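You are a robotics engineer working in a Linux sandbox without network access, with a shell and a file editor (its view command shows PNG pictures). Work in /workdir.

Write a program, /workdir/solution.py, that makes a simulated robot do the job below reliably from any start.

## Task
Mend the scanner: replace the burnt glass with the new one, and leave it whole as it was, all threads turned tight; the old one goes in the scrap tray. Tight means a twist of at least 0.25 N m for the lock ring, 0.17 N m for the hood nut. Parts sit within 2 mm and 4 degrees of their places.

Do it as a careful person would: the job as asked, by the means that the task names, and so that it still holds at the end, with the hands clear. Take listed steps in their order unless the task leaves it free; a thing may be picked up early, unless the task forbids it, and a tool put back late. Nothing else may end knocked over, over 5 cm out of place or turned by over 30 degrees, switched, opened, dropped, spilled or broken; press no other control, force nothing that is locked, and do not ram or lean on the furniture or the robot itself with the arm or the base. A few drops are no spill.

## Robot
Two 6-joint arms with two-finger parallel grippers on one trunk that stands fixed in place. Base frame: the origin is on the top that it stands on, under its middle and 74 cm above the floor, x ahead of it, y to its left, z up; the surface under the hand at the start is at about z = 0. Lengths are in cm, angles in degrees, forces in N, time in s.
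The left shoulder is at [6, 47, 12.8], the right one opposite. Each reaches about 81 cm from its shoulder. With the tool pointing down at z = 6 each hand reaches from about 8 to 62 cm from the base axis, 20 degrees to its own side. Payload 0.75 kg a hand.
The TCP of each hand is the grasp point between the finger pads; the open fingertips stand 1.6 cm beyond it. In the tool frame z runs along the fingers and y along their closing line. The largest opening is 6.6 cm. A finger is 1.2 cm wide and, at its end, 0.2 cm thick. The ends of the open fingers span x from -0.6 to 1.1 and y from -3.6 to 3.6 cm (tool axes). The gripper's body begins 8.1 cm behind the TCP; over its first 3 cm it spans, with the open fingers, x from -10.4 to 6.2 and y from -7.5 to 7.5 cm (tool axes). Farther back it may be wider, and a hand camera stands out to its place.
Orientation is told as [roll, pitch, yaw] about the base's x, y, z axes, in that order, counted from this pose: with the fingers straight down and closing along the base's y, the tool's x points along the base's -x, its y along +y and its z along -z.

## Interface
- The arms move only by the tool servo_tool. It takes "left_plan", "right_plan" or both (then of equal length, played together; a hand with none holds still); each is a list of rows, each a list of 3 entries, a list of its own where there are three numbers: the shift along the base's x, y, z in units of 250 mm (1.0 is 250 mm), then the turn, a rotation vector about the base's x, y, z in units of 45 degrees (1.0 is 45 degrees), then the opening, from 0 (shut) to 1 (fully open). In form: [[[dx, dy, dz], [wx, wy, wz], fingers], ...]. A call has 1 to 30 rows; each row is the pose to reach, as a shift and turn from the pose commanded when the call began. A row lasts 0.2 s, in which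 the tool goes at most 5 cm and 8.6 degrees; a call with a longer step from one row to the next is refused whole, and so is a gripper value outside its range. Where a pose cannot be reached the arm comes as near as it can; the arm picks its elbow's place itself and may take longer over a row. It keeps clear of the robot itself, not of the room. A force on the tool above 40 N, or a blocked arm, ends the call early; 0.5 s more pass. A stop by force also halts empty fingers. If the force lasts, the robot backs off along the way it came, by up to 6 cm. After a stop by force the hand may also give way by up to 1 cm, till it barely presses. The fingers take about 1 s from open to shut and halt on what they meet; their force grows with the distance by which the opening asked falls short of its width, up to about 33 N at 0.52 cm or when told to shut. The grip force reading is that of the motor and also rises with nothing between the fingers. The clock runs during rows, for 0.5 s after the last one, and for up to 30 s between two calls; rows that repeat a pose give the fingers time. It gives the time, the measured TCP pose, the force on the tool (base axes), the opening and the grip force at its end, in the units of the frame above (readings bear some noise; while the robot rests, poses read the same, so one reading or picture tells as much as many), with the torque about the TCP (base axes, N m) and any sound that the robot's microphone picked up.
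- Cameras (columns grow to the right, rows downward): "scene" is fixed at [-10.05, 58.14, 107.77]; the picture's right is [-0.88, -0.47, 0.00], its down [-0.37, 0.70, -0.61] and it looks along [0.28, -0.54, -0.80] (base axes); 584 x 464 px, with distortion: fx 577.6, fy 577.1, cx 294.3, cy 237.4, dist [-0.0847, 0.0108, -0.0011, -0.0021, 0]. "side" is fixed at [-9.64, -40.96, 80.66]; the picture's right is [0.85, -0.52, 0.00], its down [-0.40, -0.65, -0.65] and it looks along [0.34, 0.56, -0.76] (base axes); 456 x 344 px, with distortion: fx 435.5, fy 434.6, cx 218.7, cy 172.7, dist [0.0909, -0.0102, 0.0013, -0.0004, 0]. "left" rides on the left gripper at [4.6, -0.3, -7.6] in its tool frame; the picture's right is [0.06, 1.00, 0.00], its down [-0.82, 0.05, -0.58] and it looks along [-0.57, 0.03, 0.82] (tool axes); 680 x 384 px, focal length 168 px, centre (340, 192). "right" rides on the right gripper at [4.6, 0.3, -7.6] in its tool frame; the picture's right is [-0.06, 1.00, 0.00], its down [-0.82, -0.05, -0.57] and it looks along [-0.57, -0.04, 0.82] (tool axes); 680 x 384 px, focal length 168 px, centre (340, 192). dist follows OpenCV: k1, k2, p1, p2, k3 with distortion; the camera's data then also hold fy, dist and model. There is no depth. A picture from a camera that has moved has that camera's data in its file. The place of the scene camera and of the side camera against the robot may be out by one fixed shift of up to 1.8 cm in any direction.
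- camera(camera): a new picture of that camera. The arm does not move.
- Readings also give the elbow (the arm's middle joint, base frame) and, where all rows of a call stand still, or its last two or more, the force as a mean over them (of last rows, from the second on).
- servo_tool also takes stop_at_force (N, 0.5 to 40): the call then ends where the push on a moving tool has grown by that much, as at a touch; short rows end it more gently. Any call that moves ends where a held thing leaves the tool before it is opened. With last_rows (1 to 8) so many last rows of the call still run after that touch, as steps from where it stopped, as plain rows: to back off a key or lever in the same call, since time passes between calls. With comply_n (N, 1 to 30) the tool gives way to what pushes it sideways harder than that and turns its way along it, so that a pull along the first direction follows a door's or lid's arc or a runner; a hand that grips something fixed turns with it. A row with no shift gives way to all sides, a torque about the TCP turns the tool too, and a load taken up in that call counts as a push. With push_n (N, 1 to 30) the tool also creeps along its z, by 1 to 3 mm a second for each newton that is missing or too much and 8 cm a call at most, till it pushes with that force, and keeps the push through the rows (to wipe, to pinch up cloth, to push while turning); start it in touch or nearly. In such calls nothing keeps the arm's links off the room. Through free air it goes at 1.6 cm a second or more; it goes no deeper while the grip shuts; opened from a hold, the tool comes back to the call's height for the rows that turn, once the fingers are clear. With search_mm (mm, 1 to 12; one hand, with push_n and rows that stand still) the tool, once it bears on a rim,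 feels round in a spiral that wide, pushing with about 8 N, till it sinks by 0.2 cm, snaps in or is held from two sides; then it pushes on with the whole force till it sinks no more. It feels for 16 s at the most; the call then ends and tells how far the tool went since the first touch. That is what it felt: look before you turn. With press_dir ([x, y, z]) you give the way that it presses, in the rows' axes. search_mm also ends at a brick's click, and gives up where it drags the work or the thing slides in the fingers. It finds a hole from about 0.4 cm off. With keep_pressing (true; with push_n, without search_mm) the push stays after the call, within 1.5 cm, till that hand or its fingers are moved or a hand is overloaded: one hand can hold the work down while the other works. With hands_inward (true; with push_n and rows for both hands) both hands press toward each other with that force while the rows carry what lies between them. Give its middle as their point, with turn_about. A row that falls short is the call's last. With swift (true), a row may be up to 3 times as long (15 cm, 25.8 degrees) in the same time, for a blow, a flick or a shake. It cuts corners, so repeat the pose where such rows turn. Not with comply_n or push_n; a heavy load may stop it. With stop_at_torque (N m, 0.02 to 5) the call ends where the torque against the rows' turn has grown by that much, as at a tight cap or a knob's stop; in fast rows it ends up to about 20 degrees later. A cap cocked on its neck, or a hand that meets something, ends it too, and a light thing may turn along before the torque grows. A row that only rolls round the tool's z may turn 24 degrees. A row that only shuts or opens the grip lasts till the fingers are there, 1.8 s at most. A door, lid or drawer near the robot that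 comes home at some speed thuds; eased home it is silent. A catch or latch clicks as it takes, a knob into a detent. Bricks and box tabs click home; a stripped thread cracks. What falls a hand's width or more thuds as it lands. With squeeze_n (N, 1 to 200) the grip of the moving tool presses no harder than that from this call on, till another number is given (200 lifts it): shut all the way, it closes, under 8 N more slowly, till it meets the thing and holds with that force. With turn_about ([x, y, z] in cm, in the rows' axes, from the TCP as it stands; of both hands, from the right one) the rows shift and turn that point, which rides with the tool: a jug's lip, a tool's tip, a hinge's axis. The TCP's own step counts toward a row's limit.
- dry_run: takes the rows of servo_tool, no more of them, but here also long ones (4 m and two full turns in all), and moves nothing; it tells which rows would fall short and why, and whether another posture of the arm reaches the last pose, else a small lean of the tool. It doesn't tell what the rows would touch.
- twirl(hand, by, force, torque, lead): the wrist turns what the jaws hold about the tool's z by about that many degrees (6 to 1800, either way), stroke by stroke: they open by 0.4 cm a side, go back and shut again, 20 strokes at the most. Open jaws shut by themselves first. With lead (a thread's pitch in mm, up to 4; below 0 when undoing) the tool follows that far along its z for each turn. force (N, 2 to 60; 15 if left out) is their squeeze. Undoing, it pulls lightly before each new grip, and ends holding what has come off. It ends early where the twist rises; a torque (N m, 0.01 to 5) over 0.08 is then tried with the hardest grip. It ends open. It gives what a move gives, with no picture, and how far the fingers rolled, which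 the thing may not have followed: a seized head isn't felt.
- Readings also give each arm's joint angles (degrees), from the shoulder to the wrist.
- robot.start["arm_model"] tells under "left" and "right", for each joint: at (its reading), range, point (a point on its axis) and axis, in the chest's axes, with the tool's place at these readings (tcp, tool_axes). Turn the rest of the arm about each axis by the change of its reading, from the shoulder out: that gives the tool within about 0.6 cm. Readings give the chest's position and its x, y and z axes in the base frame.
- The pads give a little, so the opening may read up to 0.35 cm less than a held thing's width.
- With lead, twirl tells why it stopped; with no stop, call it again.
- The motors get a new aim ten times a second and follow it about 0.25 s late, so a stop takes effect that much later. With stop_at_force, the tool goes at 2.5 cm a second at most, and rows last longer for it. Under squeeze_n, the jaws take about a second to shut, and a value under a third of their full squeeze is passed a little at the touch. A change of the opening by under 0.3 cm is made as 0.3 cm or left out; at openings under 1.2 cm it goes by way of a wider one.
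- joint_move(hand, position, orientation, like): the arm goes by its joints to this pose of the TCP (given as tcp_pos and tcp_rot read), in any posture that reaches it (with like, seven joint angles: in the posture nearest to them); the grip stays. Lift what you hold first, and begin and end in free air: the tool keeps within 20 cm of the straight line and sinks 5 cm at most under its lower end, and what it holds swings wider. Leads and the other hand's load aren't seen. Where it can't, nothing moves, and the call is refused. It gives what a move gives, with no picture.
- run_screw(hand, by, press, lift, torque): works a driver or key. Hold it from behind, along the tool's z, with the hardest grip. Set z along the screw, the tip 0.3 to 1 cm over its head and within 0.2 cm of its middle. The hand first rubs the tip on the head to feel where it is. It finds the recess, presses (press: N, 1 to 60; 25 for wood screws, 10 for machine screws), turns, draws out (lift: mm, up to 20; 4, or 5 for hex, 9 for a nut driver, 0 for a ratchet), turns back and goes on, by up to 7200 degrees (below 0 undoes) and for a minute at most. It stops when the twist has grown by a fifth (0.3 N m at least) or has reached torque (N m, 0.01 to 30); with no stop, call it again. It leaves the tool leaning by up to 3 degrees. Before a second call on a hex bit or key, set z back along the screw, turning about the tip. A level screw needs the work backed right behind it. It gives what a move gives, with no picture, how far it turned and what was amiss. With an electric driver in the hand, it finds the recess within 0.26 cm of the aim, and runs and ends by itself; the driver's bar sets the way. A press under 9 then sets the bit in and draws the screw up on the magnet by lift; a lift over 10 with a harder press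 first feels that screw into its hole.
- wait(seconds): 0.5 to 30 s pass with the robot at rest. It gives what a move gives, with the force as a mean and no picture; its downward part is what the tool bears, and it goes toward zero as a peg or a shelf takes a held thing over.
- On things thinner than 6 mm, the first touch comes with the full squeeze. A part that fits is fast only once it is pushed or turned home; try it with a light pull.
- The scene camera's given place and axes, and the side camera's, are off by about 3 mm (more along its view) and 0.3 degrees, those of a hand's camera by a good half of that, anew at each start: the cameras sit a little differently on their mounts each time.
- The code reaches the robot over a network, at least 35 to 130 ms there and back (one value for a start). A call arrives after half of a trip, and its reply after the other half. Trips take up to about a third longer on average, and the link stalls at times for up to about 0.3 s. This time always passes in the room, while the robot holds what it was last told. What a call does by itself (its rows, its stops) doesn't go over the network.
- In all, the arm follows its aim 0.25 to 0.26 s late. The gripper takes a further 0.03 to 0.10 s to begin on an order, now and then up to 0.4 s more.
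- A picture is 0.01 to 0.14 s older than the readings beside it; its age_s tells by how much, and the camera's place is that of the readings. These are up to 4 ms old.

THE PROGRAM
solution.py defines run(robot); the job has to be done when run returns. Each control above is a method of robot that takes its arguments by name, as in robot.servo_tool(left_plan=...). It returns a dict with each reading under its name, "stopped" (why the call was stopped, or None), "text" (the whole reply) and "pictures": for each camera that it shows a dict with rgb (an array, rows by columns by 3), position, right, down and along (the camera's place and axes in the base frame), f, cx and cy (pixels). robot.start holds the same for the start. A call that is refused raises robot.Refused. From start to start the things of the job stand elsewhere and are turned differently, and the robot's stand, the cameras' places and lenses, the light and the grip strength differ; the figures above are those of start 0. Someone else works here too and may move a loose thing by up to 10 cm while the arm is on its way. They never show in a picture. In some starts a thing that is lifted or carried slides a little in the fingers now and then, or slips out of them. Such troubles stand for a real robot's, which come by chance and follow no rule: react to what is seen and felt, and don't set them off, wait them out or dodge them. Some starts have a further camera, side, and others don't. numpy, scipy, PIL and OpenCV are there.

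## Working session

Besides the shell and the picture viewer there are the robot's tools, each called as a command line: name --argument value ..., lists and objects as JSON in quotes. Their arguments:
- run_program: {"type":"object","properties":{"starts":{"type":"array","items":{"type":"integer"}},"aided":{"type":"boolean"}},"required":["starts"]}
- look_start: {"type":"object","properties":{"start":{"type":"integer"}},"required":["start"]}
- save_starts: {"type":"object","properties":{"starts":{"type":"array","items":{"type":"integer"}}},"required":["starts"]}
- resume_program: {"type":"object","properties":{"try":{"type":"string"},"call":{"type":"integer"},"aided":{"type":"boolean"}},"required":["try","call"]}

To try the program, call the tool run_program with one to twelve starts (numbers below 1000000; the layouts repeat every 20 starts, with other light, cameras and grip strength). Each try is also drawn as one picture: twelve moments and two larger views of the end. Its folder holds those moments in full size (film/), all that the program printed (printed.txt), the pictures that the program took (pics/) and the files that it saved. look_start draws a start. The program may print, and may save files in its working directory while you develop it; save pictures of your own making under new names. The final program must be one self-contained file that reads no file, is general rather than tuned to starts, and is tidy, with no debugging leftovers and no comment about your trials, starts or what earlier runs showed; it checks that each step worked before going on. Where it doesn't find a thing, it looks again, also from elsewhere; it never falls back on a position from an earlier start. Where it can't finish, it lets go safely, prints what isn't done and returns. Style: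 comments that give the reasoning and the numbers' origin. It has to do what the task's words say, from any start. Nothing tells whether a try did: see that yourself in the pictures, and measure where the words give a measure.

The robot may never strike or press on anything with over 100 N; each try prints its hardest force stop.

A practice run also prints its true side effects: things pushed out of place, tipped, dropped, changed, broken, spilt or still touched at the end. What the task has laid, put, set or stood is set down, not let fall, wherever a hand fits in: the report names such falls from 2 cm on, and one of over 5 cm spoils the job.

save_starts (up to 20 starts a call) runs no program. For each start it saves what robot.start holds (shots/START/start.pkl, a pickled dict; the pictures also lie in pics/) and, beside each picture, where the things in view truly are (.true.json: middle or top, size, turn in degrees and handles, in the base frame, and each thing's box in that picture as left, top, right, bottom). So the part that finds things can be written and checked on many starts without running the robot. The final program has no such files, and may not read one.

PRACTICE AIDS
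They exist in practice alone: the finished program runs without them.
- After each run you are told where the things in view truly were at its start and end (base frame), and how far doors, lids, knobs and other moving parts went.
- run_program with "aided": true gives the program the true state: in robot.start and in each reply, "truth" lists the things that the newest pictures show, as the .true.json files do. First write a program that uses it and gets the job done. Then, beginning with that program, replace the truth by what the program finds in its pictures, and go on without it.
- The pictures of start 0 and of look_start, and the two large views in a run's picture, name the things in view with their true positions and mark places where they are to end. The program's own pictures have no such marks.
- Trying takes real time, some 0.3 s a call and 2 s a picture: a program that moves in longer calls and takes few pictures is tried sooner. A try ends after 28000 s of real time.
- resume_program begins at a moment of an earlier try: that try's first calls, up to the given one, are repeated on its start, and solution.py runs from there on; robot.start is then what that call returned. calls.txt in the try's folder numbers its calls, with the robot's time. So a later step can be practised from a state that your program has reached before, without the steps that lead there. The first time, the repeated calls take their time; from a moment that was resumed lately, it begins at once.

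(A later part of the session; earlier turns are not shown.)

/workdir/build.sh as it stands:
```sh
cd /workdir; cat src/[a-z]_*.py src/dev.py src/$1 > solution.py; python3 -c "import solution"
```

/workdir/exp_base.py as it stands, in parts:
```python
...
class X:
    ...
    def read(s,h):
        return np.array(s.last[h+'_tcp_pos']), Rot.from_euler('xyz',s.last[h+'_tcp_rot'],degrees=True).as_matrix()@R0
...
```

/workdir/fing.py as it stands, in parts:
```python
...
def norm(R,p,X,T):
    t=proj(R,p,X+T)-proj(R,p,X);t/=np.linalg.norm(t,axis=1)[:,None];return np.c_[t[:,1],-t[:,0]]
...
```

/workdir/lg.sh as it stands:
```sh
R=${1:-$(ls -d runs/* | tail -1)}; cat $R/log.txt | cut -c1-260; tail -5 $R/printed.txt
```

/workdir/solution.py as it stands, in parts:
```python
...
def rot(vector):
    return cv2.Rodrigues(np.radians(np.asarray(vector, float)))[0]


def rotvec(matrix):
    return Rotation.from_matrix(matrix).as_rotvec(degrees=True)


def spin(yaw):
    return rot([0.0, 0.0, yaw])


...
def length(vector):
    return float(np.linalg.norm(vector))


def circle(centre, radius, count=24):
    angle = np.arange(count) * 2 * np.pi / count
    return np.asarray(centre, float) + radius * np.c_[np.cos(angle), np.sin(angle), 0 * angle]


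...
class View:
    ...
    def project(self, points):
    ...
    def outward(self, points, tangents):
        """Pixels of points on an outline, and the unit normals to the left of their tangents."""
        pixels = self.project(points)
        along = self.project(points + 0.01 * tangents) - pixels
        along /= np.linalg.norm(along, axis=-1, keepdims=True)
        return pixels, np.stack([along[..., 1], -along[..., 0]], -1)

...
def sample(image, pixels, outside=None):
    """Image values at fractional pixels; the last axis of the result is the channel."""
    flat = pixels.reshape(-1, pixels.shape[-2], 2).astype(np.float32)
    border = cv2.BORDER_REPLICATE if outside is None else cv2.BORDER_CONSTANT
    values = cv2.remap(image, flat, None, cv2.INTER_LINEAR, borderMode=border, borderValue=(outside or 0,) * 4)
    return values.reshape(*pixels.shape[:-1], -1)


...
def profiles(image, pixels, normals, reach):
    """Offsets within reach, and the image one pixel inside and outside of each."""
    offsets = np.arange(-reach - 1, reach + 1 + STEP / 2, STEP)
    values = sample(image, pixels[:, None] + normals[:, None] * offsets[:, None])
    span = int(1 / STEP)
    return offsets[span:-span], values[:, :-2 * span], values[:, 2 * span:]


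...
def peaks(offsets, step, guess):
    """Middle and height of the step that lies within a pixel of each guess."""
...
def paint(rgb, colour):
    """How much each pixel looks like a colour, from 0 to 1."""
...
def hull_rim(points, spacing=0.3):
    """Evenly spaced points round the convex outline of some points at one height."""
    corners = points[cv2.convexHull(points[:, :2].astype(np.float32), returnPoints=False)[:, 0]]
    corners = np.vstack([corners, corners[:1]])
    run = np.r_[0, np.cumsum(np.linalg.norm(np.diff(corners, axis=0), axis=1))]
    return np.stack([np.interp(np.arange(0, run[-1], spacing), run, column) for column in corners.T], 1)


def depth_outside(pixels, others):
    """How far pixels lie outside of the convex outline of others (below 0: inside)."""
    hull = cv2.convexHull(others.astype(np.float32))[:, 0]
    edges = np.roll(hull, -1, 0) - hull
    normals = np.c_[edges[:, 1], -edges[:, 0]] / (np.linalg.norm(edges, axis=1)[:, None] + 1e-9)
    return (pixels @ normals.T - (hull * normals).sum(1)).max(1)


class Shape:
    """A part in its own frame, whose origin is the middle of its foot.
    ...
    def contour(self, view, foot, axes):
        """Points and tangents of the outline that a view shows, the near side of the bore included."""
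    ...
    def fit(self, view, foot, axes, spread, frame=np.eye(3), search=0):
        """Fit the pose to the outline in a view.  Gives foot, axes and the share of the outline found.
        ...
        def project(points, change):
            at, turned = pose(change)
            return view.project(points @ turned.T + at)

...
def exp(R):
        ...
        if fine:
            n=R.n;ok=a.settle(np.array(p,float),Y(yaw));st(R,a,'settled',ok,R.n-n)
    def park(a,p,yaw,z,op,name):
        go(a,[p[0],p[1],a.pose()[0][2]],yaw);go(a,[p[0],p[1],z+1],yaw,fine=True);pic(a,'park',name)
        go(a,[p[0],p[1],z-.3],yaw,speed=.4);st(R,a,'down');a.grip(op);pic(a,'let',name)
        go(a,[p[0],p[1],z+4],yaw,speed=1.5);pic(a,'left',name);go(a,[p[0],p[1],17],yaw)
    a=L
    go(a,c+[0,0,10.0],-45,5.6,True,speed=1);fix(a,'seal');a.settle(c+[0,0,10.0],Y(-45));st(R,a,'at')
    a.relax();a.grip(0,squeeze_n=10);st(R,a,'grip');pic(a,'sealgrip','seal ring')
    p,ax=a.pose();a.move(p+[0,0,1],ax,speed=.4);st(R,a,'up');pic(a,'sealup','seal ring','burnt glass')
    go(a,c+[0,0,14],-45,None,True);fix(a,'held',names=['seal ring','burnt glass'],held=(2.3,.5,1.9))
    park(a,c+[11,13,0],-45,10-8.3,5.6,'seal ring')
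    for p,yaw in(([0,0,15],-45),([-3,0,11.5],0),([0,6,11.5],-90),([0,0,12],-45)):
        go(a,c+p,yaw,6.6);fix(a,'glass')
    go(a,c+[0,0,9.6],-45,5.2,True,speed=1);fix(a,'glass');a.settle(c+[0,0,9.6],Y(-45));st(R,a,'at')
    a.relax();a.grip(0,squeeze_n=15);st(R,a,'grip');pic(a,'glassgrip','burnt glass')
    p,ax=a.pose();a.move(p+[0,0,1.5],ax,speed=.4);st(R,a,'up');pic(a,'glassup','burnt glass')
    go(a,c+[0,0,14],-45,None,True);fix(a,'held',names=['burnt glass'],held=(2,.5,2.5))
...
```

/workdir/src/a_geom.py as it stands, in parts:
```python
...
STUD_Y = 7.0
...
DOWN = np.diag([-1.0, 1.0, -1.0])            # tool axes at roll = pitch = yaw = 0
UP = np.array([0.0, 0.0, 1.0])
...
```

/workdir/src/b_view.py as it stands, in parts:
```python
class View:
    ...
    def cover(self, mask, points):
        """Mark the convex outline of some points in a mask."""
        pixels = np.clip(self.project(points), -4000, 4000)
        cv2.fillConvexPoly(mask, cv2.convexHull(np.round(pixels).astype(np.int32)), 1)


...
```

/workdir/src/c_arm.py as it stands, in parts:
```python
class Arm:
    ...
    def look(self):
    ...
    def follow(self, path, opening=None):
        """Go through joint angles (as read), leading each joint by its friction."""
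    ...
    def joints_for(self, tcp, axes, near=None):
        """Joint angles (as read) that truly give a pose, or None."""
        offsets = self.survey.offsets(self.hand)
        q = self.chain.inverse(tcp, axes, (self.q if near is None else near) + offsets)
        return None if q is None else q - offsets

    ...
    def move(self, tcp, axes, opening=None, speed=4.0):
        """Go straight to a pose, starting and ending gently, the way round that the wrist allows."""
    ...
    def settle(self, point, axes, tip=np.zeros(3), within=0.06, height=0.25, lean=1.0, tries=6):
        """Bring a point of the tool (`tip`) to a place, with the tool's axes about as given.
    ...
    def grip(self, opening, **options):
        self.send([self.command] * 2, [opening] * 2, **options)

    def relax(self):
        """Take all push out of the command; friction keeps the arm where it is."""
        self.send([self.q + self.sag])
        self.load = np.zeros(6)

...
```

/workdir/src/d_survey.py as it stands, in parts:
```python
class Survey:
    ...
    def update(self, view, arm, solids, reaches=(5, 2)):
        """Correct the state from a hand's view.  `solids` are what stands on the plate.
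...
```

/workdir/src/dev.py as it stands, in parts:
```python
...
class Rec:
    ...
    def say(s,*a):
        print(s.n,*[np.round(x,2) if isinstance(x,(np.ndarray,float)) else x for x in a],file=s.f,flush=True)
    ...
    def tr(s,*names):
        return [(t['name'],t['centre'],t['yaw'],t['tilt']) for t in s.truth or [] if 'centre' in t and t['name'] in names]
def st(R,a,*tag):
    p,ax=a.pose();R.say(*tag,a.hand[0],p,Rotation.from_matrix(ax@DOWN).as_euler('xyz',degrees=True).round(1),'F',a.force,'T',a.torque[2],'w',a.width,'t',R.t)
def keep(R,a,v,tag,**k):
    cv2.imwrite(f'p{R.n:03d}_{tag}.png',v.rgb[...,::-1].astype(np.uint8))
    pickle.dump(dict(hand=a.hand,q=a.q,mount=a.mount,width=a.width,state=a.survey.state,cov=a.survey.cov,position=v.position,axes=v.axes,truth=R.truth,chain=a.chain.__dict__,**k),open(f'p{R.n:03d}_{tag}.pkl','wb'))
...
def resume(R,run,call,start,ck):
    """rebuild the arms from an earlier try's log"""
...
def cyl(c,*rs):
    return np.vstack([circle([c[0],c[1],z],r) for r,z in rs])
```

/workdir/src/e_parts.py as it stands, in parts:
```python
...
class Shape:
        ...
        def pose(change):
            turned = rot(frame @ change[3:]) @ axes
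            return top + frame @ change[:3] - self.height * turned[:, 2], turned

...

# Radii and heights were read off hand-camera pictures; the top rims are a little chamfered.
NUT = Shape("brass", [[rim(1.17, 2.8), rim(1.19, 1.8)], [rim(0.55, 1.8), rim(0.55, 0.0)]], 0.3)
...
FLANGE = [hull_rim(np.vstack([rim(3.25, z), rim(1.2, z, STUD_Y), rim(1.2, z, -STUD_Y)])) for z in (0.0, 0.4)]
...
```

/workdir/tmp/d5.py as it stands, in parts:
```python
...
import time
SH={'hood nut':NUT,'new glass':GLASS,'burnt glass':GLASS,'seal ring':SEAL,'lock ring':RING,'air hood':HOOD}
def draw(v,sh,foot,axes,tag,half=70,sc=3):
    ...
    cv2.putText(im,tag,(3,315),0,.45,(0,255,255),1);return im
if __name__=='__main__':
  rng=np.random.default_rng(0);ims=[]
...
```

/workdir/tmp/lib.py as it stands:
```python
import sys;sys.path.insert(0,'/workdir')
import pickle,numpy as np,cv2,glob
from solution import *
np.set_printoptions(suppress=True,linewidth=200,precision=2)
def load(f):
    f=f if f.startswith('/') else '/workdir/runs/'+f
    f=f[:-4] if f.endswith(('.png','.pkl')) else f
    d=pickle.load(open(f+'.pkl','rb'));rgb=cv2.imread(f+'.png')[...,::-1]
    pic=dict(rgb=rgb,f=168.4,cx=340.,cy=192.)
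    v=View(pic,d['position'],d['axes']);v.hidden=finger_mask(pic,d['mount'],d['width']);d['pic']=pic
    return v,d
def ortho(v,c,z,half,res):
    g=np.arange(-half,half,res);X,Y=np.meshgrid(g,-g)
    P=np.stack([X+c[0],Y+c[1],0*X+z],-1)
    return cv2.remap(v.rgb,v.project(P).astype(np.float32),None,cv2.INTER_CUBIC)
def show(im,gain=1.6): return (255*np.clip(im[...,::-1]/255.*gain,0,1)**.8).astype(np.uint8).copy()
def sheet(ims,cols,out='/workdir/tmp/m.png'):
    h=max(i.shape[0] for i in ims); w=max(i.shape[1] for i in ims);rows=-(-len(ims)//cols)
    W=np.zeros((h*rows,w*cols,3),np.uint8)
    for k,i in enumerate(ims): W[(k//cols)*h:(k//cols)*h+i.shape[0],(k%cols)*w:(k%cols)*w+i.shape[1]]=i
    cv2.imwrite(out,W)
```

View /workdir/tmp/m.png

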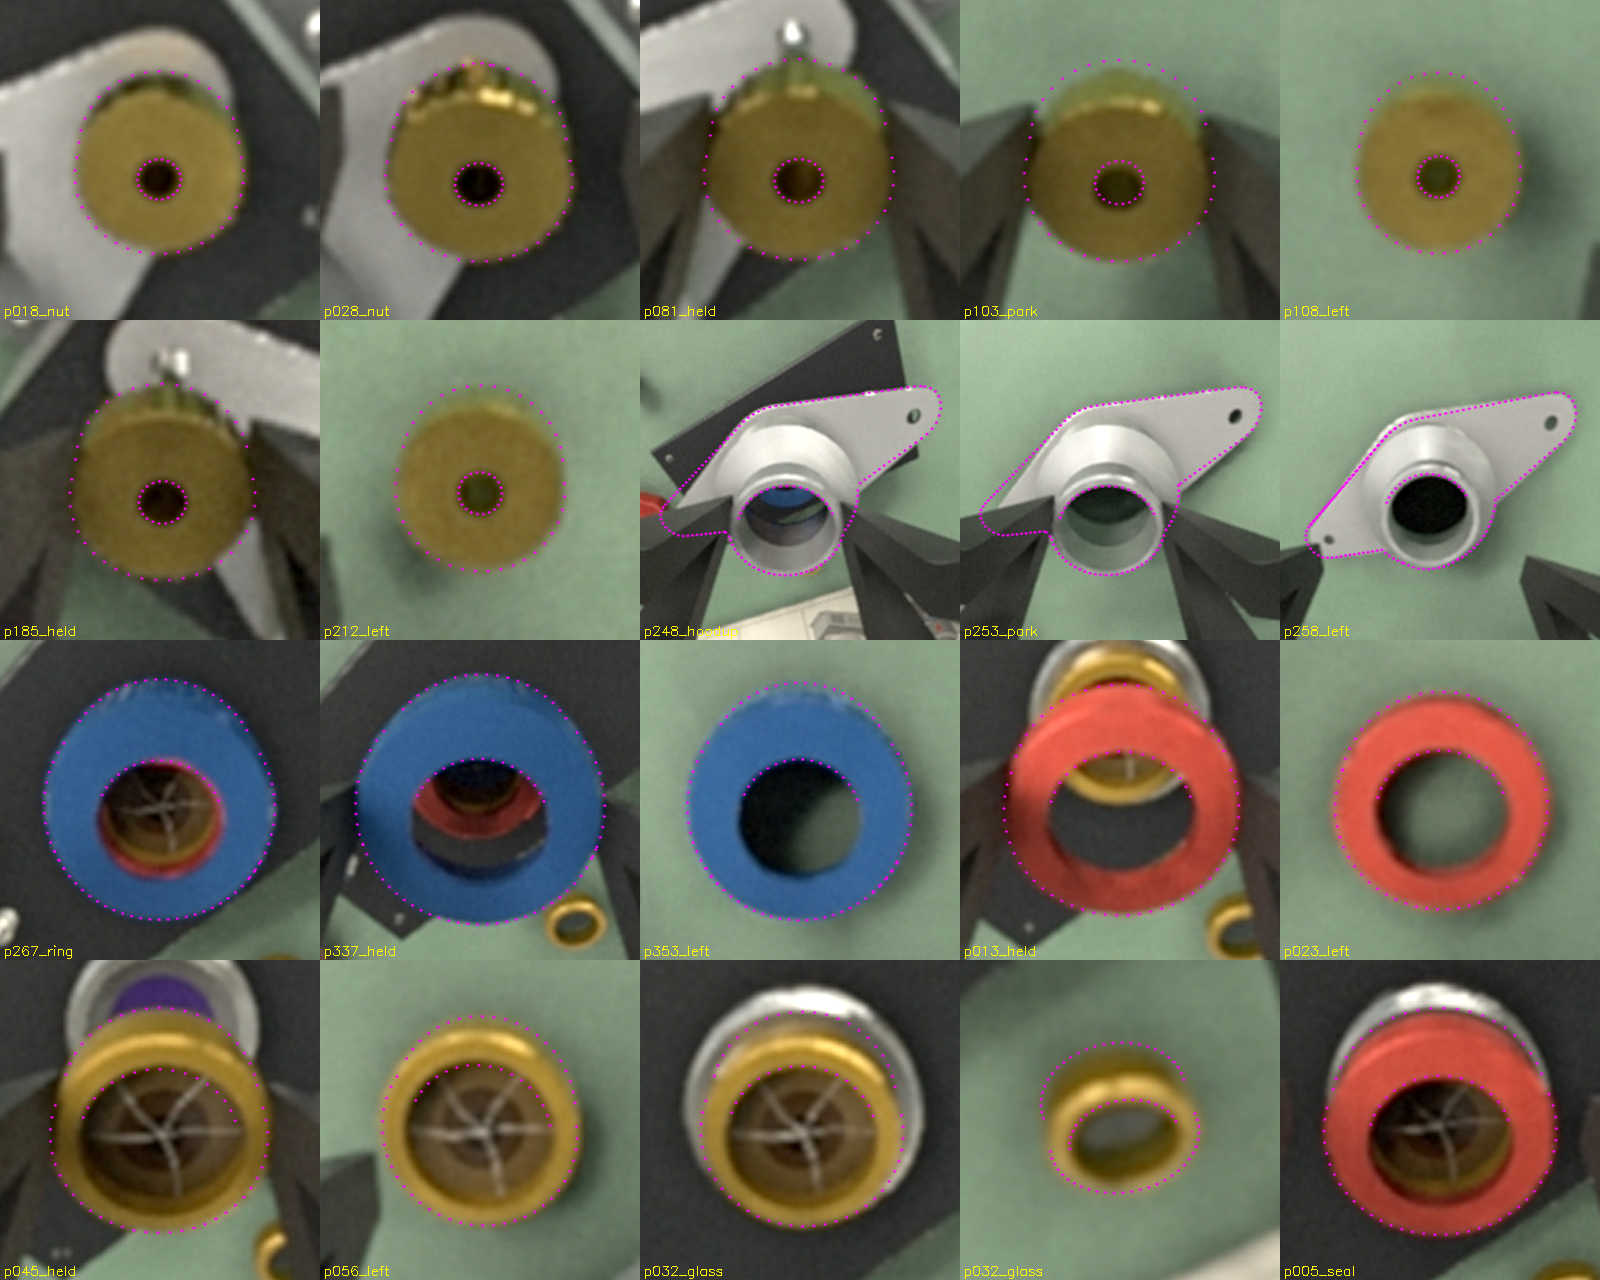

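```bash
cd /workdir/tmp && cat > d6.py <<'E'
from lib import *
import solution as so
from scipy.optimize import least_squares
def edges(v,sh,foot,axes,reach=2.5):
    colour=paint(v.rgb,sh.colour);hidden=cv2.dilate(v.hidden,np.ones((5,5),np.uint8)).astype(np.float32)
    pts,tg=sh.contour(v,foot,axes);px,n=v.outward(pts@axes.T+foot,tg@axes.T)
    offsets,inner,outer=profiles(v.rgb,px,n,reach+1);step=np.linalg.norm(outer-inner,axis=2)
    inside=profiles(colour,px-n,n,reach+1)[1][...,0];outside=profiles(colour,px+n,n,reach+1)[2][...,0]
    score=np.minimum(step/25,1)*inside*(1.25-outside)*np.exp(-.5*(offsets/reach)**2)
    off,_=peaks(offsets,step,offsets[score.argmax(1)]);ok=(score.max(1)>.35)&(sample(hidden,px,outside=1)[:,0]==0)
    return pts[ok],(px+off[:,None]*n)[ok]
def models(name):
    if name=='nut': return [1.17,1.19,1.8,.3],lambda p:Shape("brass",[[rim(p[0],2.8),rim(p[1],p[2])],[rim(.55,1.8),rim(.55,0)]],p[3])
    if name=='glass': return [1.77,1.8,1.3],lambda p:Shape("brass",[[rim(p[0],1.5),rim(p[1],0)]],p[2])
    if name=='seal': return [2.07,2.1,1.28],lambda p:Shape("red",[[rim(p[0],1.),rim(p[1],0)]],p[2])
    if name=='ring': return [2.62,2.68,1.45],lambda p:Shape("blue",[[rim(p[0],2.5),rim(p[1],0)]],p[2])
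    if name=='hood': return [3.25,1.2,.4,3.15,4.1,2.1,5.2,2.1,1.78,3.15],lambda p:Shape("silver",[[hull_rim(np.vstack([rim(p[0],z),rim(p[1],z,7),rim(p[1],z,-7)])) for z in(0,p[2])],[rim(p[9],.4),rim(p[3],p[4]),rim(p[5],p[6])],[rim(p[5],p[6]),rim(p[7],6.4)]],p[8])
def dense(P): 
    return P
def dist(v,sh,foot,axes,px,inner):
    if inner: return depth_outside(px,v.project(circle([0,0,sh.height],sh.bore,90)@axes.T+foot))
    return np.min([depth_outside(px,v.project(b@axes.T+foot)) for b in sh.bodies],0)
TN={'nut':'hood nut','glass':'burnt glass','seal':'seal ring','ring':'lock ring','hood':'air hood'}
def calibrate(name,files):
    p0,mk=models(name);p=np.array(p0);obs=[]
    for f in files:
        v,d=load(f);tax=v.axes@d['mount'][1].T;tcp=v.position-tax@d['mount'][0]
        ts=[t for t in d['truth'] if t['name']==TN[name]]
        if not ts: continue
        t=min(ts,key=lambda t:length(np.array(t['centre'])-tcp))
        if length(np.array(t['centre'])-tcp)>12: continue
        H=mk(p).height;z=(t['foot_top_z'][0]+t['foot_top_z'][1])/2
        obs.append([v,np.array([*t['centre'][:2],z-H/2]),spin(t['yaw']+90) if name=='hood' else np.eye(3),t['tilt'],.05 if z>5 else .15])
    x=np.r_[p,np.zeros(6*len(obs))];n=len(p)
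    for it in range(3):
        sh=mk(x[:n]);E=[]
        for k,(v,foot,ax,tilt,sg) in enumerate(obs):
            c=x[n+6*k:n+6*k+6];a,A=foot+c[:3],rot(c[3:])@ax
            if it==0: a,A,_=sh.fit(v,a,A,[.1,.1,.05,.3+tilt,.3+tilt,.3]);x[n+6*k:n+6*k+6]=np.r_[a-foot,rotvec(A@ax.T)]
            pts,px=edges(v,sh,a,A);inn=(np.abs(np.linalg.norm(pts[:,:2],axis=1)-sh.bore)<1e-3)&(pts[:,2]==sh.height);E.append((px[~inn],px[inn]))
        def res(x):
            so_rim=so.rim;sh=mk(x[:n]);r=[(x[:n]-p0)/.3]
            for k,(v,foot,ax,tilt,sg) in enumerate(obs):
                c=x[n+6*k:n+6*k+6];a,A=foot+c[:3],rot(c[3:])@ax
                r+=[dist(v,sh,a,A,E[k][0],0)/1.,dist(v,sh,a,A,E[k][1],1)/1.,c/np.array([sg,sg,sg,.3+tilt,.3+tilt,.4])]
            return np.concatenate(r)
        x=least_squares(res,x,loss='soft_l1',f_scale=.5,diff_step=None,x_scale=.1,jac=lambda x:np.stack([(res(x+e*4e-3)-res(x-e*4e-3))/8e-3 for e in np.eye(len(x))],1),max_nfev=8).x
    print(name,len(obs),x[:n].round(3).tolist(),'rms',res(x).std().round(2));print(x[n:].reshape(-1,6).mean(0),x[n:].reshape(-1,6).std(0))
def rim(radius,z,y=0.): return circle([0,y,z],radius,64)
if __name__=='__main__':
    g=lambda *ps:sorted(sum([glob.glob('/workdir/runs/'+p+'.pkl') for p in ps],[]))
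    calibrate('nut',g('008*/p*_nut','008*/p108*','008*/p212*','008*/p00[68]*','008*/p11[46]*'))
    calibrate('glass',g('009*/p*_glass','009*/p041*','009*/p045*','009*/p056*','009*/p051*'))
    calibrate('seal',g('008*/p356*','008*/p362*','009*/p005*','009*/p010*','009*/p013*','009*/p018*','009*/p023*'))
    calibrate('ring',g('008*/p261*','008*/p267*','008*/p277*','008*/p337*','008*/p353*','008*/p351*'))
    calibrate('hood',g('008*/p224*','008*/p234*','008*/p244*','008*/p246*','008*/p248*','008*/p253*','008*/p258*','008*/p256*'))
E
time python3 d6.py
```

```text
nut 10 [1.153, 1.136, 1.812, 0.29] rms 0.5
[ 0.    0.03 -0.02 -0.01 -0.01 -0.  ] [0.03 0.05 0.05 0.09 0.05 0.  ]
glass 9 [1.781, 1.727, 1.314] rms 0.87
[ 0.01  0.07 -0.03 -0.06  0.   -0.  ] [0.04 0.08 0.1  0.12 0.04 0.01]
seal 7 [2.072, 2.068, 1.278] rms 0.54
[-0.02 -0.03 -0.11 -0.11  0.09  0.  ] [0.04 0.12 0.13 0.25 0.22 0.02]
ring 6 [2.611, 2.651, 1.415] rms 0.58
[-0.01  0.   -0.1  -0.24 -0.63  0.01] [0.05 0.02 0.13 0.44 1.19 0.01]
hood 8 [3.641, 1.213, 0.394, 3.255, 3.771, 2.1, 5.2, 2.026, 1.751, 3.15] rms 0.32
[ 0.06  0.03 -0.11 -0.02  0.03 -0.13] [0.11 0.07 0.14 0.19 0.13 0.04]
real	0m20.105s
user	0m27.178s
sys	0m0.469s
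```

```bash
cd /workdir/tmp && cat > d3.py <<'E'
from lib import *
ims=[]
for f,c,z,half in(('008_start0/p234_hood',(24.5,5),6.6,9),('008_start0/p224_hood',(24.5,5),6.6,9),('008_start0/p114_cal',(24.5,5),6.6,9),('008_start0/p008_cal',(24.5,5),6.6,9),('008_start0/p116_cal',(24.5,5),6.6,9),('008_start0/p258_left',(18.1,30.1),.4,9)):
    v,d=load(f);res=half/260;im=show(ortho(v,c,z,half,res))
    for p in FLANGE[0]: cv2.circle(im,(int((half+p[0])/res),int((half-p[1])/res)),1,(255,0,255),-1)
    ims.append(im)
sheet(ims,3)
E
python3 d3.py
```

```text
(no output)
```

View /workdir/tmp/m.png

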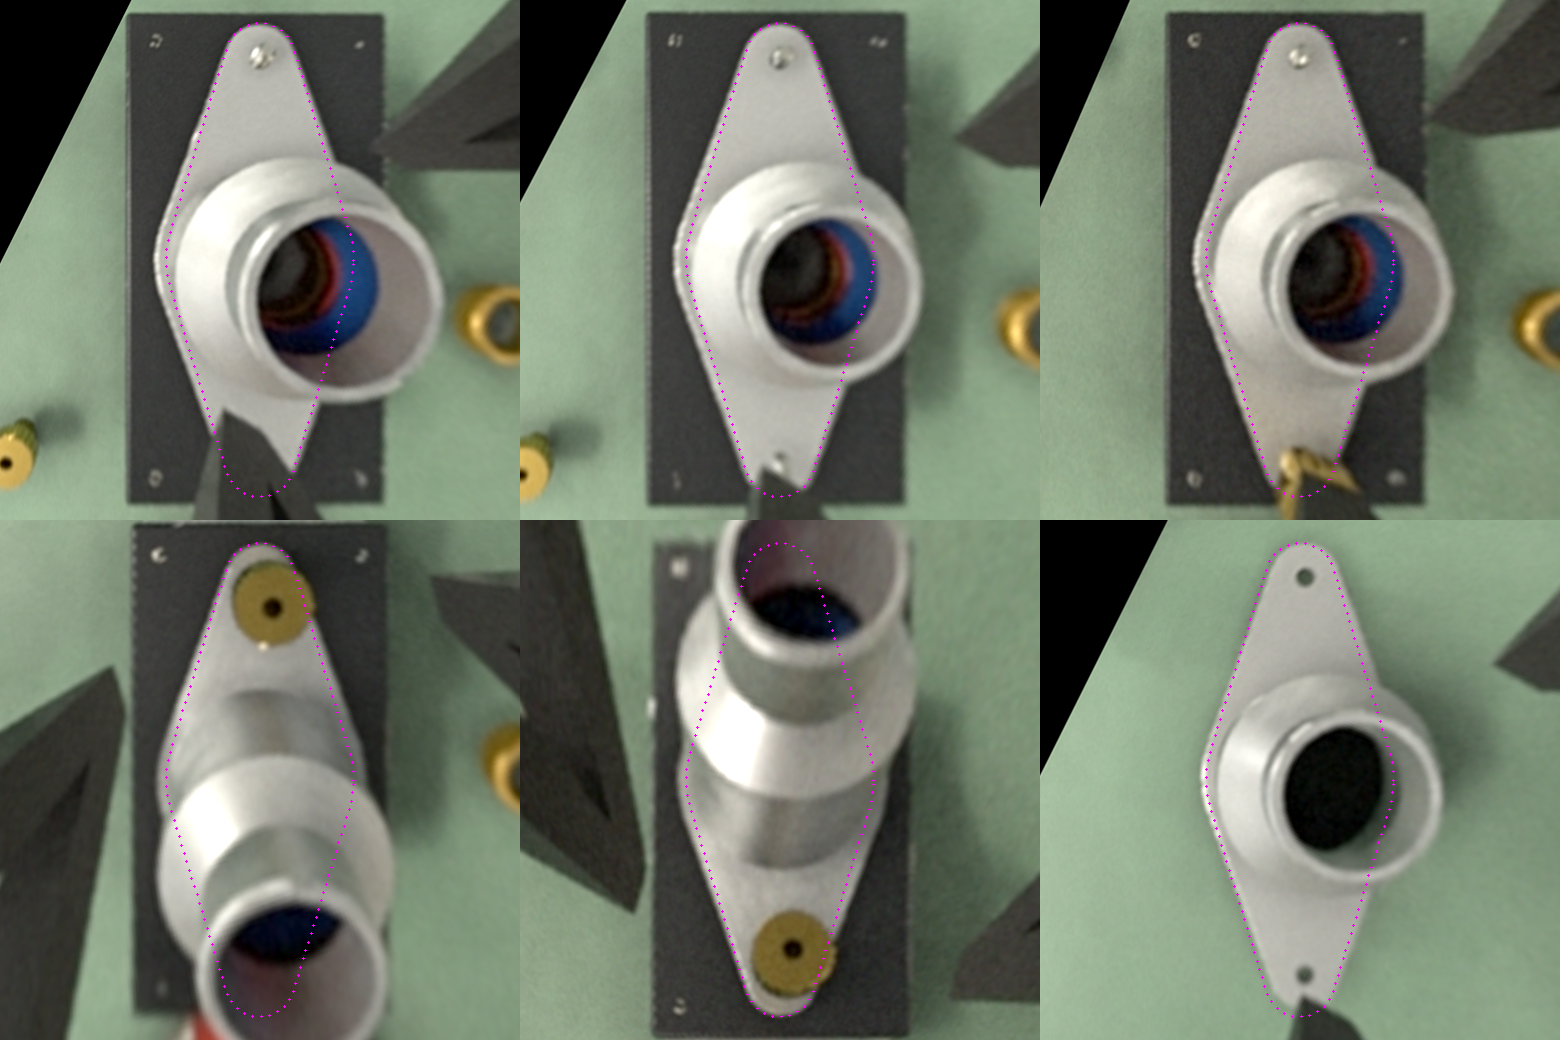

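```bash
cd /workdir && tail -2 runs/009_start0/calls.txt; python3 - <<'E'
p='/workdir/src/e_parts.py';s=open(p).read()
s=s[:s.index('# Radii and heights')]+'''# Radii and heights were fitted to outlines in hand-camera pictures.
NUT = Shape("brass", [[rim(1.155, 2.8), rim(1.14, 1.8)], [rim(0.55, 1.8), rim(0.55, 0.0)]], 0.29)
GLASS = Shape("brass", [[rim(1.77, 1.5), rim(1.74, 0.0)]], 1.31)
SEAL = Shape("red", [[rim(2.06, 1.0), rim(2.06, 0.0)]], 1.28)
RING = Shape("blue", [[rim(2.6, 2.5), rim(2.65, 0.0)]], 1.42)
FLANGE = [hull_rim(np.vstack([rim(3.64, z), rim(1.21, z, STUD_Y), rim(1.21, z, -STUD_Y)])) for z in (0.0, 0.4)]
HOOD = Shape("silver", [FLANGE, [rim(3.2, 0.4), rim(3.25, 3.8), rim(2.1, 5.2)], [rim(2.1, 5.2), rim(2.03, 6.4)]], 1.75)
'''
open(p,'w').write(s)
E
cat > src/e4.py <<'E'
Y=lambda y:spin(y)@DOWN
class X:
    def __init__(s,R,S,sol): s.R,s.S,s.sol=R,S,sol;s.held={}
    def see(s,a,tag,*names,plate=True):
        v=a.look();h=s.held.get(a.hand);q=0
        if h:
            sh,f,ax=h;p,A=a.pose()
            f2,ax2,q=sh.fit(v,p+A@f,A@ax,[.5,.1,.2,1,4,3 if sh is HOOD else .01],A,15)
            s.held[a.hand]=(sh,A.T@(f2-p),A.T@ax2)
            for b in sh.bodies: v.cover(v.hidden,b@ax2.T+f2)
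        n=s.S.update(v,a,sum(s.sol.values(),[])) if plate else 0;keep(s.R,a,v,tag)
        if h: sh,f,ax=s.held[a.hand];p,A=a.pose();s.R.say('see',tag,n,'held',f,round(q,2),'mid',p+A@(f+ax[:,2]*sh.height/2),rotvec(A@ax),s.R.tr(*names))
        else: s.R.say('see',tag,n,s.R.tr(*names))
        return v
    def go(s,a,p,yaw,op=None,fine=False,**k):
        a.move(np.array(p,float),Y(yaw),op,**k)
        if fine: a.settle(np.array(p,float),Y(yaw))
    def pick(s,a,sh,name,foot,yaw,gz,op,sq,pyaw=0):
        foot=np.array(foot,float);ax=spin(pyaw)
        s.go(a,[*foot[:2],max(a.pose()[0][2],foot[2]+gz+4)],yaw,op)
        for dz,sp in((4,4),(sh.height-gz+2.1,1.5)):
            s.go(a,foot+[0,0,gz+dz],yaw,op,True,speed=sp);v=s.see(a,'pick',name,plate=False)
            foot,ax,q=sh.fit(v,foot,ax,[1,1,.2,.5,.5,3 if sh is HOOD else .01],search=20);s.R.say('  fit',foot,q)
        s.go(a,foot+[0,0,gz],yaw,None,True,speed=1);a.relax();st(s.R,a,'at');a.grip(0,squeeze_n=sq);st(s.R,a,'grip')
        p,A=a.pose();s.held[a.hand]=(sh,A.T@(foot-p)*[1,0,1],A.T@ax);a.move(p+[0,0,3],A,speed=1);s.see(a,'lift',name,plate=False)
    def aim(s,a,foot,yaw):
        sh,f,ax=s.held[a.hand]
        A=Y(yaw)
        if sh is HOOD: A=ax.T
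        else:
            up=A@ax[:,2];A=rot(np.degrees(np.cross(up,UP)))@A
        return np.array(foot,float),A,f
    def bring(s,a,foot,yaw,fine=True,**k):
        p,A,f=s.aim(a,foot,yaw);a.move(p-A@f,A,**k)
        if fine: a.settle(p,A,f)
    def foot(s,a):
        p,A=a.pose();return p+A@s.held[a.hand][1]
    def lower(s,a,foot,yaw,push=6,step=.25):
        p,A,f=s.aim(a,foot,yaw)
        for i in range(14):
            z=s.foot(a)[2];t=np.r_[p[:2],z-step]
            a.follow([a.joints_for(t-A@f,A)]);s.R.say('   low',s.foot(a),a.force)
            if a.force[2]>push: break
            if a.force[2]<3.5 and length(s.foot(a)[:2]-p[:2])>.08 and s.foot(a)[2]>foot[2]+.3: a.settle(np.r_[p[:2],s.foot(a)[2]],A,f,tries=2);s.R.say('   fix',s.foot(a),a.force)
    def let(s,a,op,name):
        a.relax();a.grip(op);del s.held[a.hand];p,A=a.pose();a.move(p+[0,0,3],A,speed=1);s.see(a,'let',name)
def exp(R):
    S,L,Rt=resume(R,[('008_start0',361),('009_start0',66)],0,0,'009_start0/p065_empty');c=np.array([24.5,5,0]);a=L
    x=X(R,S,{'ring':[cyl([0,0],(2.3,6.2),(2.3,9.3))]})
    x.pick(a,GLASS,'new glass',[37.8,1.2,0],-45,2.3,5.2,15)
    x.go(a,[37.8,1.2,14],-45)
    for off in([0,0],[.15,.15],[-.2,.2],[.3,0]):
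        x.bring(a,c+[0,0,10],-45);x.see(a,'over','new glass');x.bring(a,c+[*off,8.4],-45,speed=.8);x.see(a,'over','new glass');x.lower(a,c+[*off,7.3],-45);x.see(a,'in','new glass')
        a.relax()
    x.bring(a,c+[0,0,8.4],-45,speed=.8);x.see(a,'over','new glass');x.lower(a,c+[0,0,7.3],-45);x.let(a,5.2,'new glass')
    x.pick(a,SEAL,'seal ring',[35.5,18.1,0],-45,1.85,5.6,10)
    x.go(a,[35.5,18.1,14],-45)
    for off in([0,0],[.15,.15],[-.2,.2]):
        x.bring(a,c+[0,0,11],-45);x.see(a,'over','seal ring');x.bring(a,c+[*off,9.4],-45,speed=.8);x.see(a,'over','seal ring');x.lower(a,c+[*off,8.3],-45);x.see(a,'in','seal ring')
        a.relax()
    x.bring(a,c+[0,0,9.4],-45,speed=.8);x.see(a,'over','seal ring');x.lower(a,c+[0,0,8.3],-45);x.let(a,5.6,'seal ring')
    x.pick(a,RING,'lock ring',[27.2,23.2,0],-45,2.8,6.6,200)
    x.go(a,[27.2,23.2,15],-45)
    for off in([0,0],[.15,.15]):
        x.bring(a,c+[0,0,11],-45);x.see(a,'over','lock ring');x.bring(a,c+[*off,9.8],-45,speed=.8);x.see(a,'over','lock ring');x.lower(a,c+[*off,7.4],-45);x.see(a,'in','lock ring')
        a.relax()
E
sh build.sh e4.py
```

```text
426 587.5 s camera
427 588.7 s servo_tool
```

resume_program --try "runs/009_start0" --call 427 --aided true

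```text
start 0: the program ran to its end; ended at 855 s after 293 calls; force stops 0; side effects: ln lock is still touched; picture: runs/010_start0/film.png
truly, at the start (base frame, cm): new glass middle [37.8, 1.2, 0.8], turned -105.0 degrees; seal ring middle [24.5, 5.0, 8.8], turned -90.0 degrees; air hood middle [24.5, 5.0, 9.4], turned -90.0 degrees; lock ring middle [24.5, 5.0, 8.3], turned -90.0 degrees; hood nut middle [24.5, 12.0, 8.0], turned -90.0 degrees; hood nut middle [24.5, -2.0, 8.0], turned -90.0 degrees; burnt glass middle [24.5, 5.0, 8.0], turned -90.0 degrees; scrap tray top [23.7, -16.5, 0.4], turned -131.0 degrees; scrap tray middle [23.7, -16.5, 1.3], turned -131.0 degrees; leaflet middle [54.2, -3.1, 13.3], turned -93.0 degrees
truly, at the end (base frame, cm): new glass middle [24.6, 5.0, 8.0], turned -108.0 degrees; seal ring middle [24.5, 5.0, 8.8], turned -91.0 degrees; air hood middle [18.1, 30.1, 3.2], turned -90.0 degrees; lock ring middle [24.8, 5.0, 9.1], turned 165.0 degrees; hood nut middle [14.4, 14.1, 1.4], turned 159.0 degrees; hood nut middle [14.4, -4.4, 1.4], turned 155.0 degrees; burnt glass middle [15.3, 5.4, 0.8], turned -92.0 degrees; scrap tray top [23.7, -16.5, 0.4], turned -131.0 degrees; scrap tray middle [23.7, -16.5, 1.3], turned -131.0 degrees; leaflet middle [54.2, -3.1, 13.3], turned -93.0 degrees
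```

```bash
cd /workdir && sh lg.sh | cut -c1-190
```

```text
6 see pick 0 [('new glass', [37.8, 1.2, 0.8], -105.0, 0)]
6   fit [ 3.772e+01  9.200e-01 -1.000e-02] 0.9
10 see pick 0 [('new glass', [37.8, 1.2, 0.8], -105.0, 0)]
10   fit [ 3.773e+01  9.500e-01 -1.000e-02] 0.92
13 at l [37.65  1.06  2.2 ] [  0.1   0.2 -44.9] F [-0.2 -0.7 -0.7] T -0.01 w 5.1 t 602.3
14 grip l [37.62  0.93  2.16] [ -0.2   0.  -44.8] F [ 1.1 -3.5  1.3] T 0.04 w 3.47 t 604.1
16 see lift 0 held [-0.22  0.01  2.24] 0.95 mid [37.72  1.04  3.18] [-0.1  -0.73 -0.02] [('new glass', [37.7, 1.3, 3.3], -105.0, 1)]
22 see over 3 held [-0.18  0.    2.16] 0.96 mid [24.42  4.98 10.79] [ 0.53  0.55 -0.17] [('new glass', [24.5, 4.9, 10.9], -105.0, 2)]
30 see over 3 held [-0.15  0.01  2.11] 0.95 mid [24.66  4.93  9.  ] [-0.29 -0.41 -0.13] [('new glass', [24.7, 4.9, 9.0], -105.0, 0)]
31    low [24.48  5.03  8.26] [ 0.3 -0.7 -0.5]
32    low [24.51  4.9   8.18] [0.8 0.6 0.8]
33    fix [24.45  5.03  7.94] [ 0.1 -1.4  0. ]
34    low [24.47  5.    7.86] [-0.1  1.2  0.6]
35    low [24.51  5.    7.74] [-0.8  1.3  2.6]
36    low [24.48  5.02  7.33] [-0.3  1.   3. ]
37    low [24.48  5.01  7.32] [ 0.1 -0.5  3.9]
38    low [24.47  4.99  7.29] [-2.1  3.6 10.7]
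39 see in 3 held [-0.17  0.01  2.13] 0.9 mid [24.48  4.99  8.03] [-0.72 -0.88  0.04] [('new glass', [24.5, 4.9, 8.0], -105.0, 0)]
45 see over 3 held [-0.16  0.01  2.12] 0.98 mid [24.45  4.97 10.53] [-0.24  0.33 -0.02] [('new glass', [24.5, 4.9, 10.6], -105.0, 1)]
48 see over 3 held [-0.16 -0.    2.11] 0.98 mid [24.62  5.16  9.08] [ 0.01 -0.04 -0.14] [('new glass', [24.7, 5.1, 9.1], -105.0, 1)]
49    low [24.63  5.19  8.09] [-0.6  1.  -0.2]
50    low [24.6   5.07  7.9 ] [-0.4 -1.2  1.2]
51    fix [24.59  5.19  7.82] [-0.5 -1.1  1.2]
52    low [24.58  5.15  7.79] [-1.   0.5  8.3]
53 see in 3 held [-0.15  0.    2.1 ] 0.98 mid [24.58  5.15  8.54] [ 0.17 -0.02  0.16] [('new glass', [24.7, 5.1, 8.5], -105.0, 1)]
62 see over 3 held [-0.17  0.    2.13] 0.95 mid [24.3   5.   10.77] [-0.2   0.62 -0.48] [('new glass', [24.4, 4.9, 10.8], -106.0, 2)]
70 see over 3 held [-0.17  0.01  2.13] 0.91 mid [24.32  5.08  9.26] [-0.04 -0.13 -0.25] [('new glass', [24.4, 5.0, 9.3], -106.0, 1)]
71    low [24.25  5.32  8.13] [ 2.3 -4.3 -0.8]
73    fix [24.33  5.24  8.17] [-0.2 -0.6  0.1]
74    low [24.31  5.11  7.91] [-1.9  3.7 -0.6]
76    fix [24.26  5.2   7.89] [-1.3  2.3 -0.5]
77    low [24.42  5.13  7.57] [ 2.  -3.7 -0.7]
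78    low [24.42  5.14  7.55] [ 2.8 -4.6  2.4]
79    low [24.4   5.13  7.35] [ 2.7 -2.6  1.1]
80    low [24.4   5.14  7.31] [ 2.1 -1.6  3.1]
81    low [24.38  5.12  7.3 ] [ 3.  -3.3  6.2]
82 see in 3 held [-0.17  0.01  2.11] 0.7 mid [24.4   5.13  8.06] [-0.45 -0.41  0.23] [('new glass', [24.5, 5.1, 8.1], -105.0, 0)]
91 see over 3 held [-0.19  0.    2.1 ] 0.95 mid [24.43  4.91 10.77] [-1.47 -1.   -0.12] [('new glass', [24.5, 4.8, 10.8], -106.0, 1)]
98 see over 3 held [-0.18 -0.    2.08] 0.96 mid [24.78  4.96  9.19] [-0.1  -0.1  -0.12] [('new glass', [24.9, 4.9, 9.2], -106.0, 1)]
99    low [24.76  4.98  8.26] [-1.2 -0.2  0.7]
100    low [24.77  5.01  8.12] [-0.5 -0.9  0.5]
101    low [24.81  5.    7.89] [-0.9 -1.4  1.5]
102    low [24.81  5.    7.82] [-0.8 -1.3  8.2]
103 see in 3 held [-0.19 -0.    2.06] 0.98 mid [24.82  5.    8.59] [-0.73 -0.84 -0.13] [('new glass', [24.9, 4.9, 8.5], -106.0, 0)]
107 see over 3 held [-0.18 -0.    2.04] 0.96 mid [24.56  4.97  8.99] [-0.31  0.19 -0.56] [('new glass', [24.7, 4.9, 8.9], -106.0, 1)]
108    low [24.56  4.95  7.98] [-0.8  1.1 -0.1]
109    low [24.47  4.93  7.9 ] [ 1.2 -2.3 -0.2]
110    low [24.48  4.93  7.87] [ 1.1 -1.5  3.8]
111    low [24.46  5.08  7.43] [-0.5 -0.9  1.3]
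112    low [24.41  4.99  7.4 ] [-2.1  4.5  3.3]
113    low [24.42  4.98  7.39] [-0.7  1.7  8.7]
117 see let 4 [('new glass', [24.5, 4.9, 8.1], -106.0, 0)]
121 see pick 0 [('seal ring', [35.5, 18.1, 0.5], -90.0, 0)]
121   fit [35.48 17.98 -0.17] 0.92
126 see pick 0 [('seal ring', [35.5, 18.1, 0.5], -90.0, 0)]
126   fit [35.48 17.92 -0.25] 0.97
130 at l [35.52 17.91  1.66] [  0.3  -0.3 -45.1] F [ 0.3 -1.3 -0.5] T 0.01 w 5.57 t 707.0
131 grip l [35.51 17.98  1.67] [  0.4  -0.1 -45.2] F [-0.2  0.4  0.3] T -0.05 w 3.98 t 709.1
133 see lift 0 held [ 0.07 -0.01  1.94] 0.97 mid [35.4  18.11  3.05] [-0.34 -0.37  0.13] [('seal ring', [35.5, 18.3, 3.3], -90.0, 1)]
139 see over 3 held [ 0.14 -0.01  1.82] 0.88 mid [24.47  5.06 11.6 ] [1.2  0.73 0.38] [('seal ring', [24.5, 5.0, 11.7], -90.0, 1)]
141 see over 3 held [ 0.09 -0.01  1.87] 0.97 mid [24.58  4.94  9.91] [-0.74 -0.7   0.24] [('seal ring', [24.6, 4.9, 10.1], -90.0, 0)]
142    low [24.41  4.97  9.23] [-1.3  3.1  0. ]
144    fix [24.47  4.99  9.03] [-2.2  2.6  0.2]
145    low [24.49  4.9   8.92] [-0.3  0.2  0.8]
147    fix [24.49  5.02  8.7 ] [-1.1  2.1  0.3]
148    low [24.56  4.89  8.57] [-1.5  0.7  0.5]
149    low [24.58  4.86  8.54] [-0.7  0.1  2.5]
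150    low [24.52  4.95  8.25] [0.3 0.  0.9]
151    low [24.48  5.11  8.15] [ 0.5 -2.5  1.6]
152    low [24.49  5.07  8.14] [-1.1  3.8  5.6]
153    low [24.49  5.02  8.13] [-0.8  3.6  8.8]
154 see in 3 held [0.11 0.   1.81] 0.9 mid [24.5   5.03  8.69] [-0.58 -0.68  0.1 ] [('seal ring', [24.5, 5.0, 8.8], -90.0, 0)]
159 see over 3 held [ 0.1  -0.01  1.85] 0.93 mid [24.48  5.03 11.49] [0.52 0.33 0.19] [('seal ring', [24.5, 5.0, 11.6], -90.0, 1)]
163 see over 3 held [0.11 0.   1.82] 0.95 mid [24.65  5.22  9.91] [ 0.   -0.08  0.25] [('seal ring', [24.7, 5.2, 10.0], -90.0, 0)]
164    low [24.69  5.17  9.27] [ 0.2 -0.9  1.3]
165    low [24.67  5.19  8.98] [-0.4  1.   1.1]
166    low [24.65  5.19  8.68] [0.7 0.8 0.4]
167    low [24.72  5.05  8.67] [ 2.  -2.6  2.5]
169    fix [24.54  5.16  8.66] [0.4 0.  0. ]
170    low [24.55  5.1   8.2 ] [-2.2  3.7  2.4]
171    low [24.57  5.02  8.18] [ 0.5 -2.5  3.2]
172    low [24.57  5.04  8.17] [ 0.5 -3.9  4.3]
173    low [24.57  5.06  8.17] [-3.5  2.3  6.9]
174 see in 3 held [ 0.13 -0.    1.78] 0.97 mid [24.6   5.07  8.71] [-0.09 -0.17 -0.05] [('seal ring', [24.6, 5.0, 8.8], -90.0, 0)]
179 see over 3 held [ 0.11 -0.01  1.84] 0.95 mid [24.51  4.92 11.57] [-0.1   0.52  0.26] [('seal ring', [24.5, 4.9, 11.7], -90.0, 1)]
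185 see over 4 held [ 0.2  -0.01  1.7 ] 0.78 mid [24.24  5.3  10.06] [ 0.41  1.3  -0.16] [('seal ring', [24.3, 5.2, 10.0], -90.0, 0)]
186    low [24.27  5.18  9.28] [ 2.  -3.9  0.3]
187    low [24.28  5.21  9.07] [ 0.6 -0.6  1.5]
188    low [24.31  5.11  8.96] [-0.6 -1.2  2.6]
190    fix [24.3   5.18  8.79] [-1.1  0.9  1.7]
191    low [24.35  5.12  8.73] [-0.3  1.4  1.2]
192    fix [24.35  5.15  8.7 ] [-0.2  0.   1.2]
193    low [24.35  5.14  8.59] [-0.1 -0.6  1. ]
194    low [24.34  5.2   8.33] [-0.5 -0.4  2.9]
195    low [24.34  5.18  8.29] [ 1.  -0.8 10.7]
196 see in 3 held [ 0.23 -0.01  1.64] 0.95 mid [24.35  5.2   8.84] [0.61 0.94 0.28] [('seal ring', [24.5, 5.1, 8.8], -90.0, 0)]
200 see over 3 held [ 0.13 -0.    1.79] 0.93 mid [24.52  4.91  9.82] [-0.88 -0.79 -0.37] [('seal ring', [24.6, 4.9, 9.9], -91.0, 1)]
201    low [24.37  4.84  9.21] [-1.5  3.6  0. ]
203    fix [24.58  4.85  9.23] [-0.1  0.1 -0.2]
204    low [24.46  5.07  8.95] [ 2.1 -4.3 -0.2]
206    fix [24.57  5.03  8.95] [ 2.1 -3.2 -0.1]
207    low [24.54  5.1   8.77] [-0.3  0.7  1.3]
208    fix [24.45  4.96  8.75] [0.9 0.7 1.2]
209    low [24.5   5.02  8.63] [-0.9  2.6  2.2]
210    low [24.52  5.01  8.3 ] [1.1 1.6 0.9]
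211    low [24.52  4.9   8.21] [ 2.  -1.8  3. ]
212    low [24.52  4.92  8.22] [-0.1 -1.4  6.3]
216 see let 4 [('seal ring', [24.6, 4.9, 8.8], -90.0, 0)]
221 see pick 0 [('lock ring', [27.2, 23.2, 1.3], 163.0, 0)]
221   fit [27.24 23.3  -0.21] 0.88
224 see pick 0 [('lock ring', [27.2, 23.2, 1.3], 163.0, 0)]
224   fit [27.23 23.28 -0.23] 0.91
227 at l [27.13 23.34  2.56] [ -0.1   0.5 -45.2] F [-0.4  0.1 -1.1] T 0.02 w 6.59 t 795.5
228 grip l [27.21 23.32  2.56] [  0.    0.3 -45.3] F [0.  0.3 0.1] T -0.01 w 5.3 t 796.8
230 see lift 0 held [-0.07 -0.01  2.76] 0.93 mid [27.19 23.41  4.06] [-0.53 -0.72 -0.06] [('lock ring', [27.2, 23.4, 4.3], 162.0, 0)]
239 see over 3 held [-0.01 -0.02  2.71] 0.89 mid [24.36  5.05 12.34] [0.39 1.51 0.38] [('lock ring', [24.4, 5.0, 12.4], 163.0, 1)]
242 see over 4 held [-0.01 -0.02  2.7 ] 0.89 mid [24.52  5.01 11.09] [-0.18  0.62  0.3 ] [('lock ring', [24.6, 5.0, 11.2], 163.0, 0)]
243    low [24.56  5.07  9.49] [ 0.4 -0.9 -0.2]
245    fix [24.39  5.02  9.44] [-0.2  1.2  0.2]
246    low [24.45  4.91  9.22] [0.2 1.  1.2]
248    fix [24.59  5.01  9.13] [-0.6  0.3 -0.3]
249    low [24.47  4.88  9.02] [-0.2  0.6  0.4]
251    fix [24.51  4.89  8.82] [ 1.4 -1.   0.6]
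252    low [24.43  4.92  8.6 ] [ 1.  -2.6 -0.3]
254    fix [24.63  5.12  8.61] [ 1.2 -3.7 -0.2]
255    low [24.52  4.93  8.53] [ 0.6 -0.1  1.3]
256    low [24.5   4.93  8.35] [ 0.2 -0.5  0.6]
257    low [24.37  5.03  7.99] [-0.8  0.6 -0.4]
259    fix [24.45  5.    7.92] [-0.7  0.3 -0.1]
260    low [24.43  5.07  7.56] [-1.9  2.4 -0.5]
261    low [24.44  5.    7.36] [ 0.5  3.3 -1.1]
262    low [24.42  4.98  7.33] [-1.4  3.2  9.7]
263 see in 4 held [ 0.04 -0.02  2.68] 0.92 mid [24.43  5.05  8.6 ] [-0.23 -0.21  0.07] [('lock ring', [24.5, 5.0, 8.6], 164.0, 0)]
269 see over 4 held [-0.07 -0.04  3.15] 0.92 mid [24.48  4.96 12.01] [-0.52  0.55  0.12] [('lock ring', [24.6, 4.9, 12.0], 164.0, 1)]
274 see over 4 held [-0.14 -0.04  3.23] 0.9 mid [24.67  5.05 10.81] [-0.63 -0.31  0.3 ] [('lock ring', [24.7, 5.0, 10.9], 165.0, 1)]
275    low [24.59  5.23  9.36] [-1.   4.1 -1. ]
277    fix [24.63  5.17  9.38] [-1.4  3.5 -2. ]
278    low [24.68  5.09  9.06] [-0.1  0.1  0.2]
279    low [24.66  5.13  8.94] [ 0.4 -0.6  0. ]
280    low [24.65  5.11  8.78] [ 0.4 -0.6  0.3]
281    low [24.58  5.29  8.31] [ 0.4 -1.8  0.6]
282    fix [24.67  5.19  8.16] [ 0.2 -1.2 -0.1]
283    low [24.81  5.26  8.03] [ 1.4 -1.1  0.7]
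284    fix [24.61  5.16  8.02] [ 0.3 -0.1 -0.1]
285    low [24.54  5.29  7.81] [-0.4  1.3  0.2]
287    fix [24.63  5.03  7.78] [ 0.9 -2.   3.7]
288    low [24.61  5.05  7.78] [-2.   2.2  2.9]
290    fix [24.65  5.22  7.8 ] [-2.3  1.2  2.5]
291    low [24.66  5.12  7.78] [-0.7  1.4  7.5]
292 see in 4 held [-0.12 -0.04  3.2 ] 0.99 mid [24.68  5.1   9.06] [-0.09 -0.02  0.39] [('lock ring', [24.8, 5.0, 9.1], 165.0, 0)]
```

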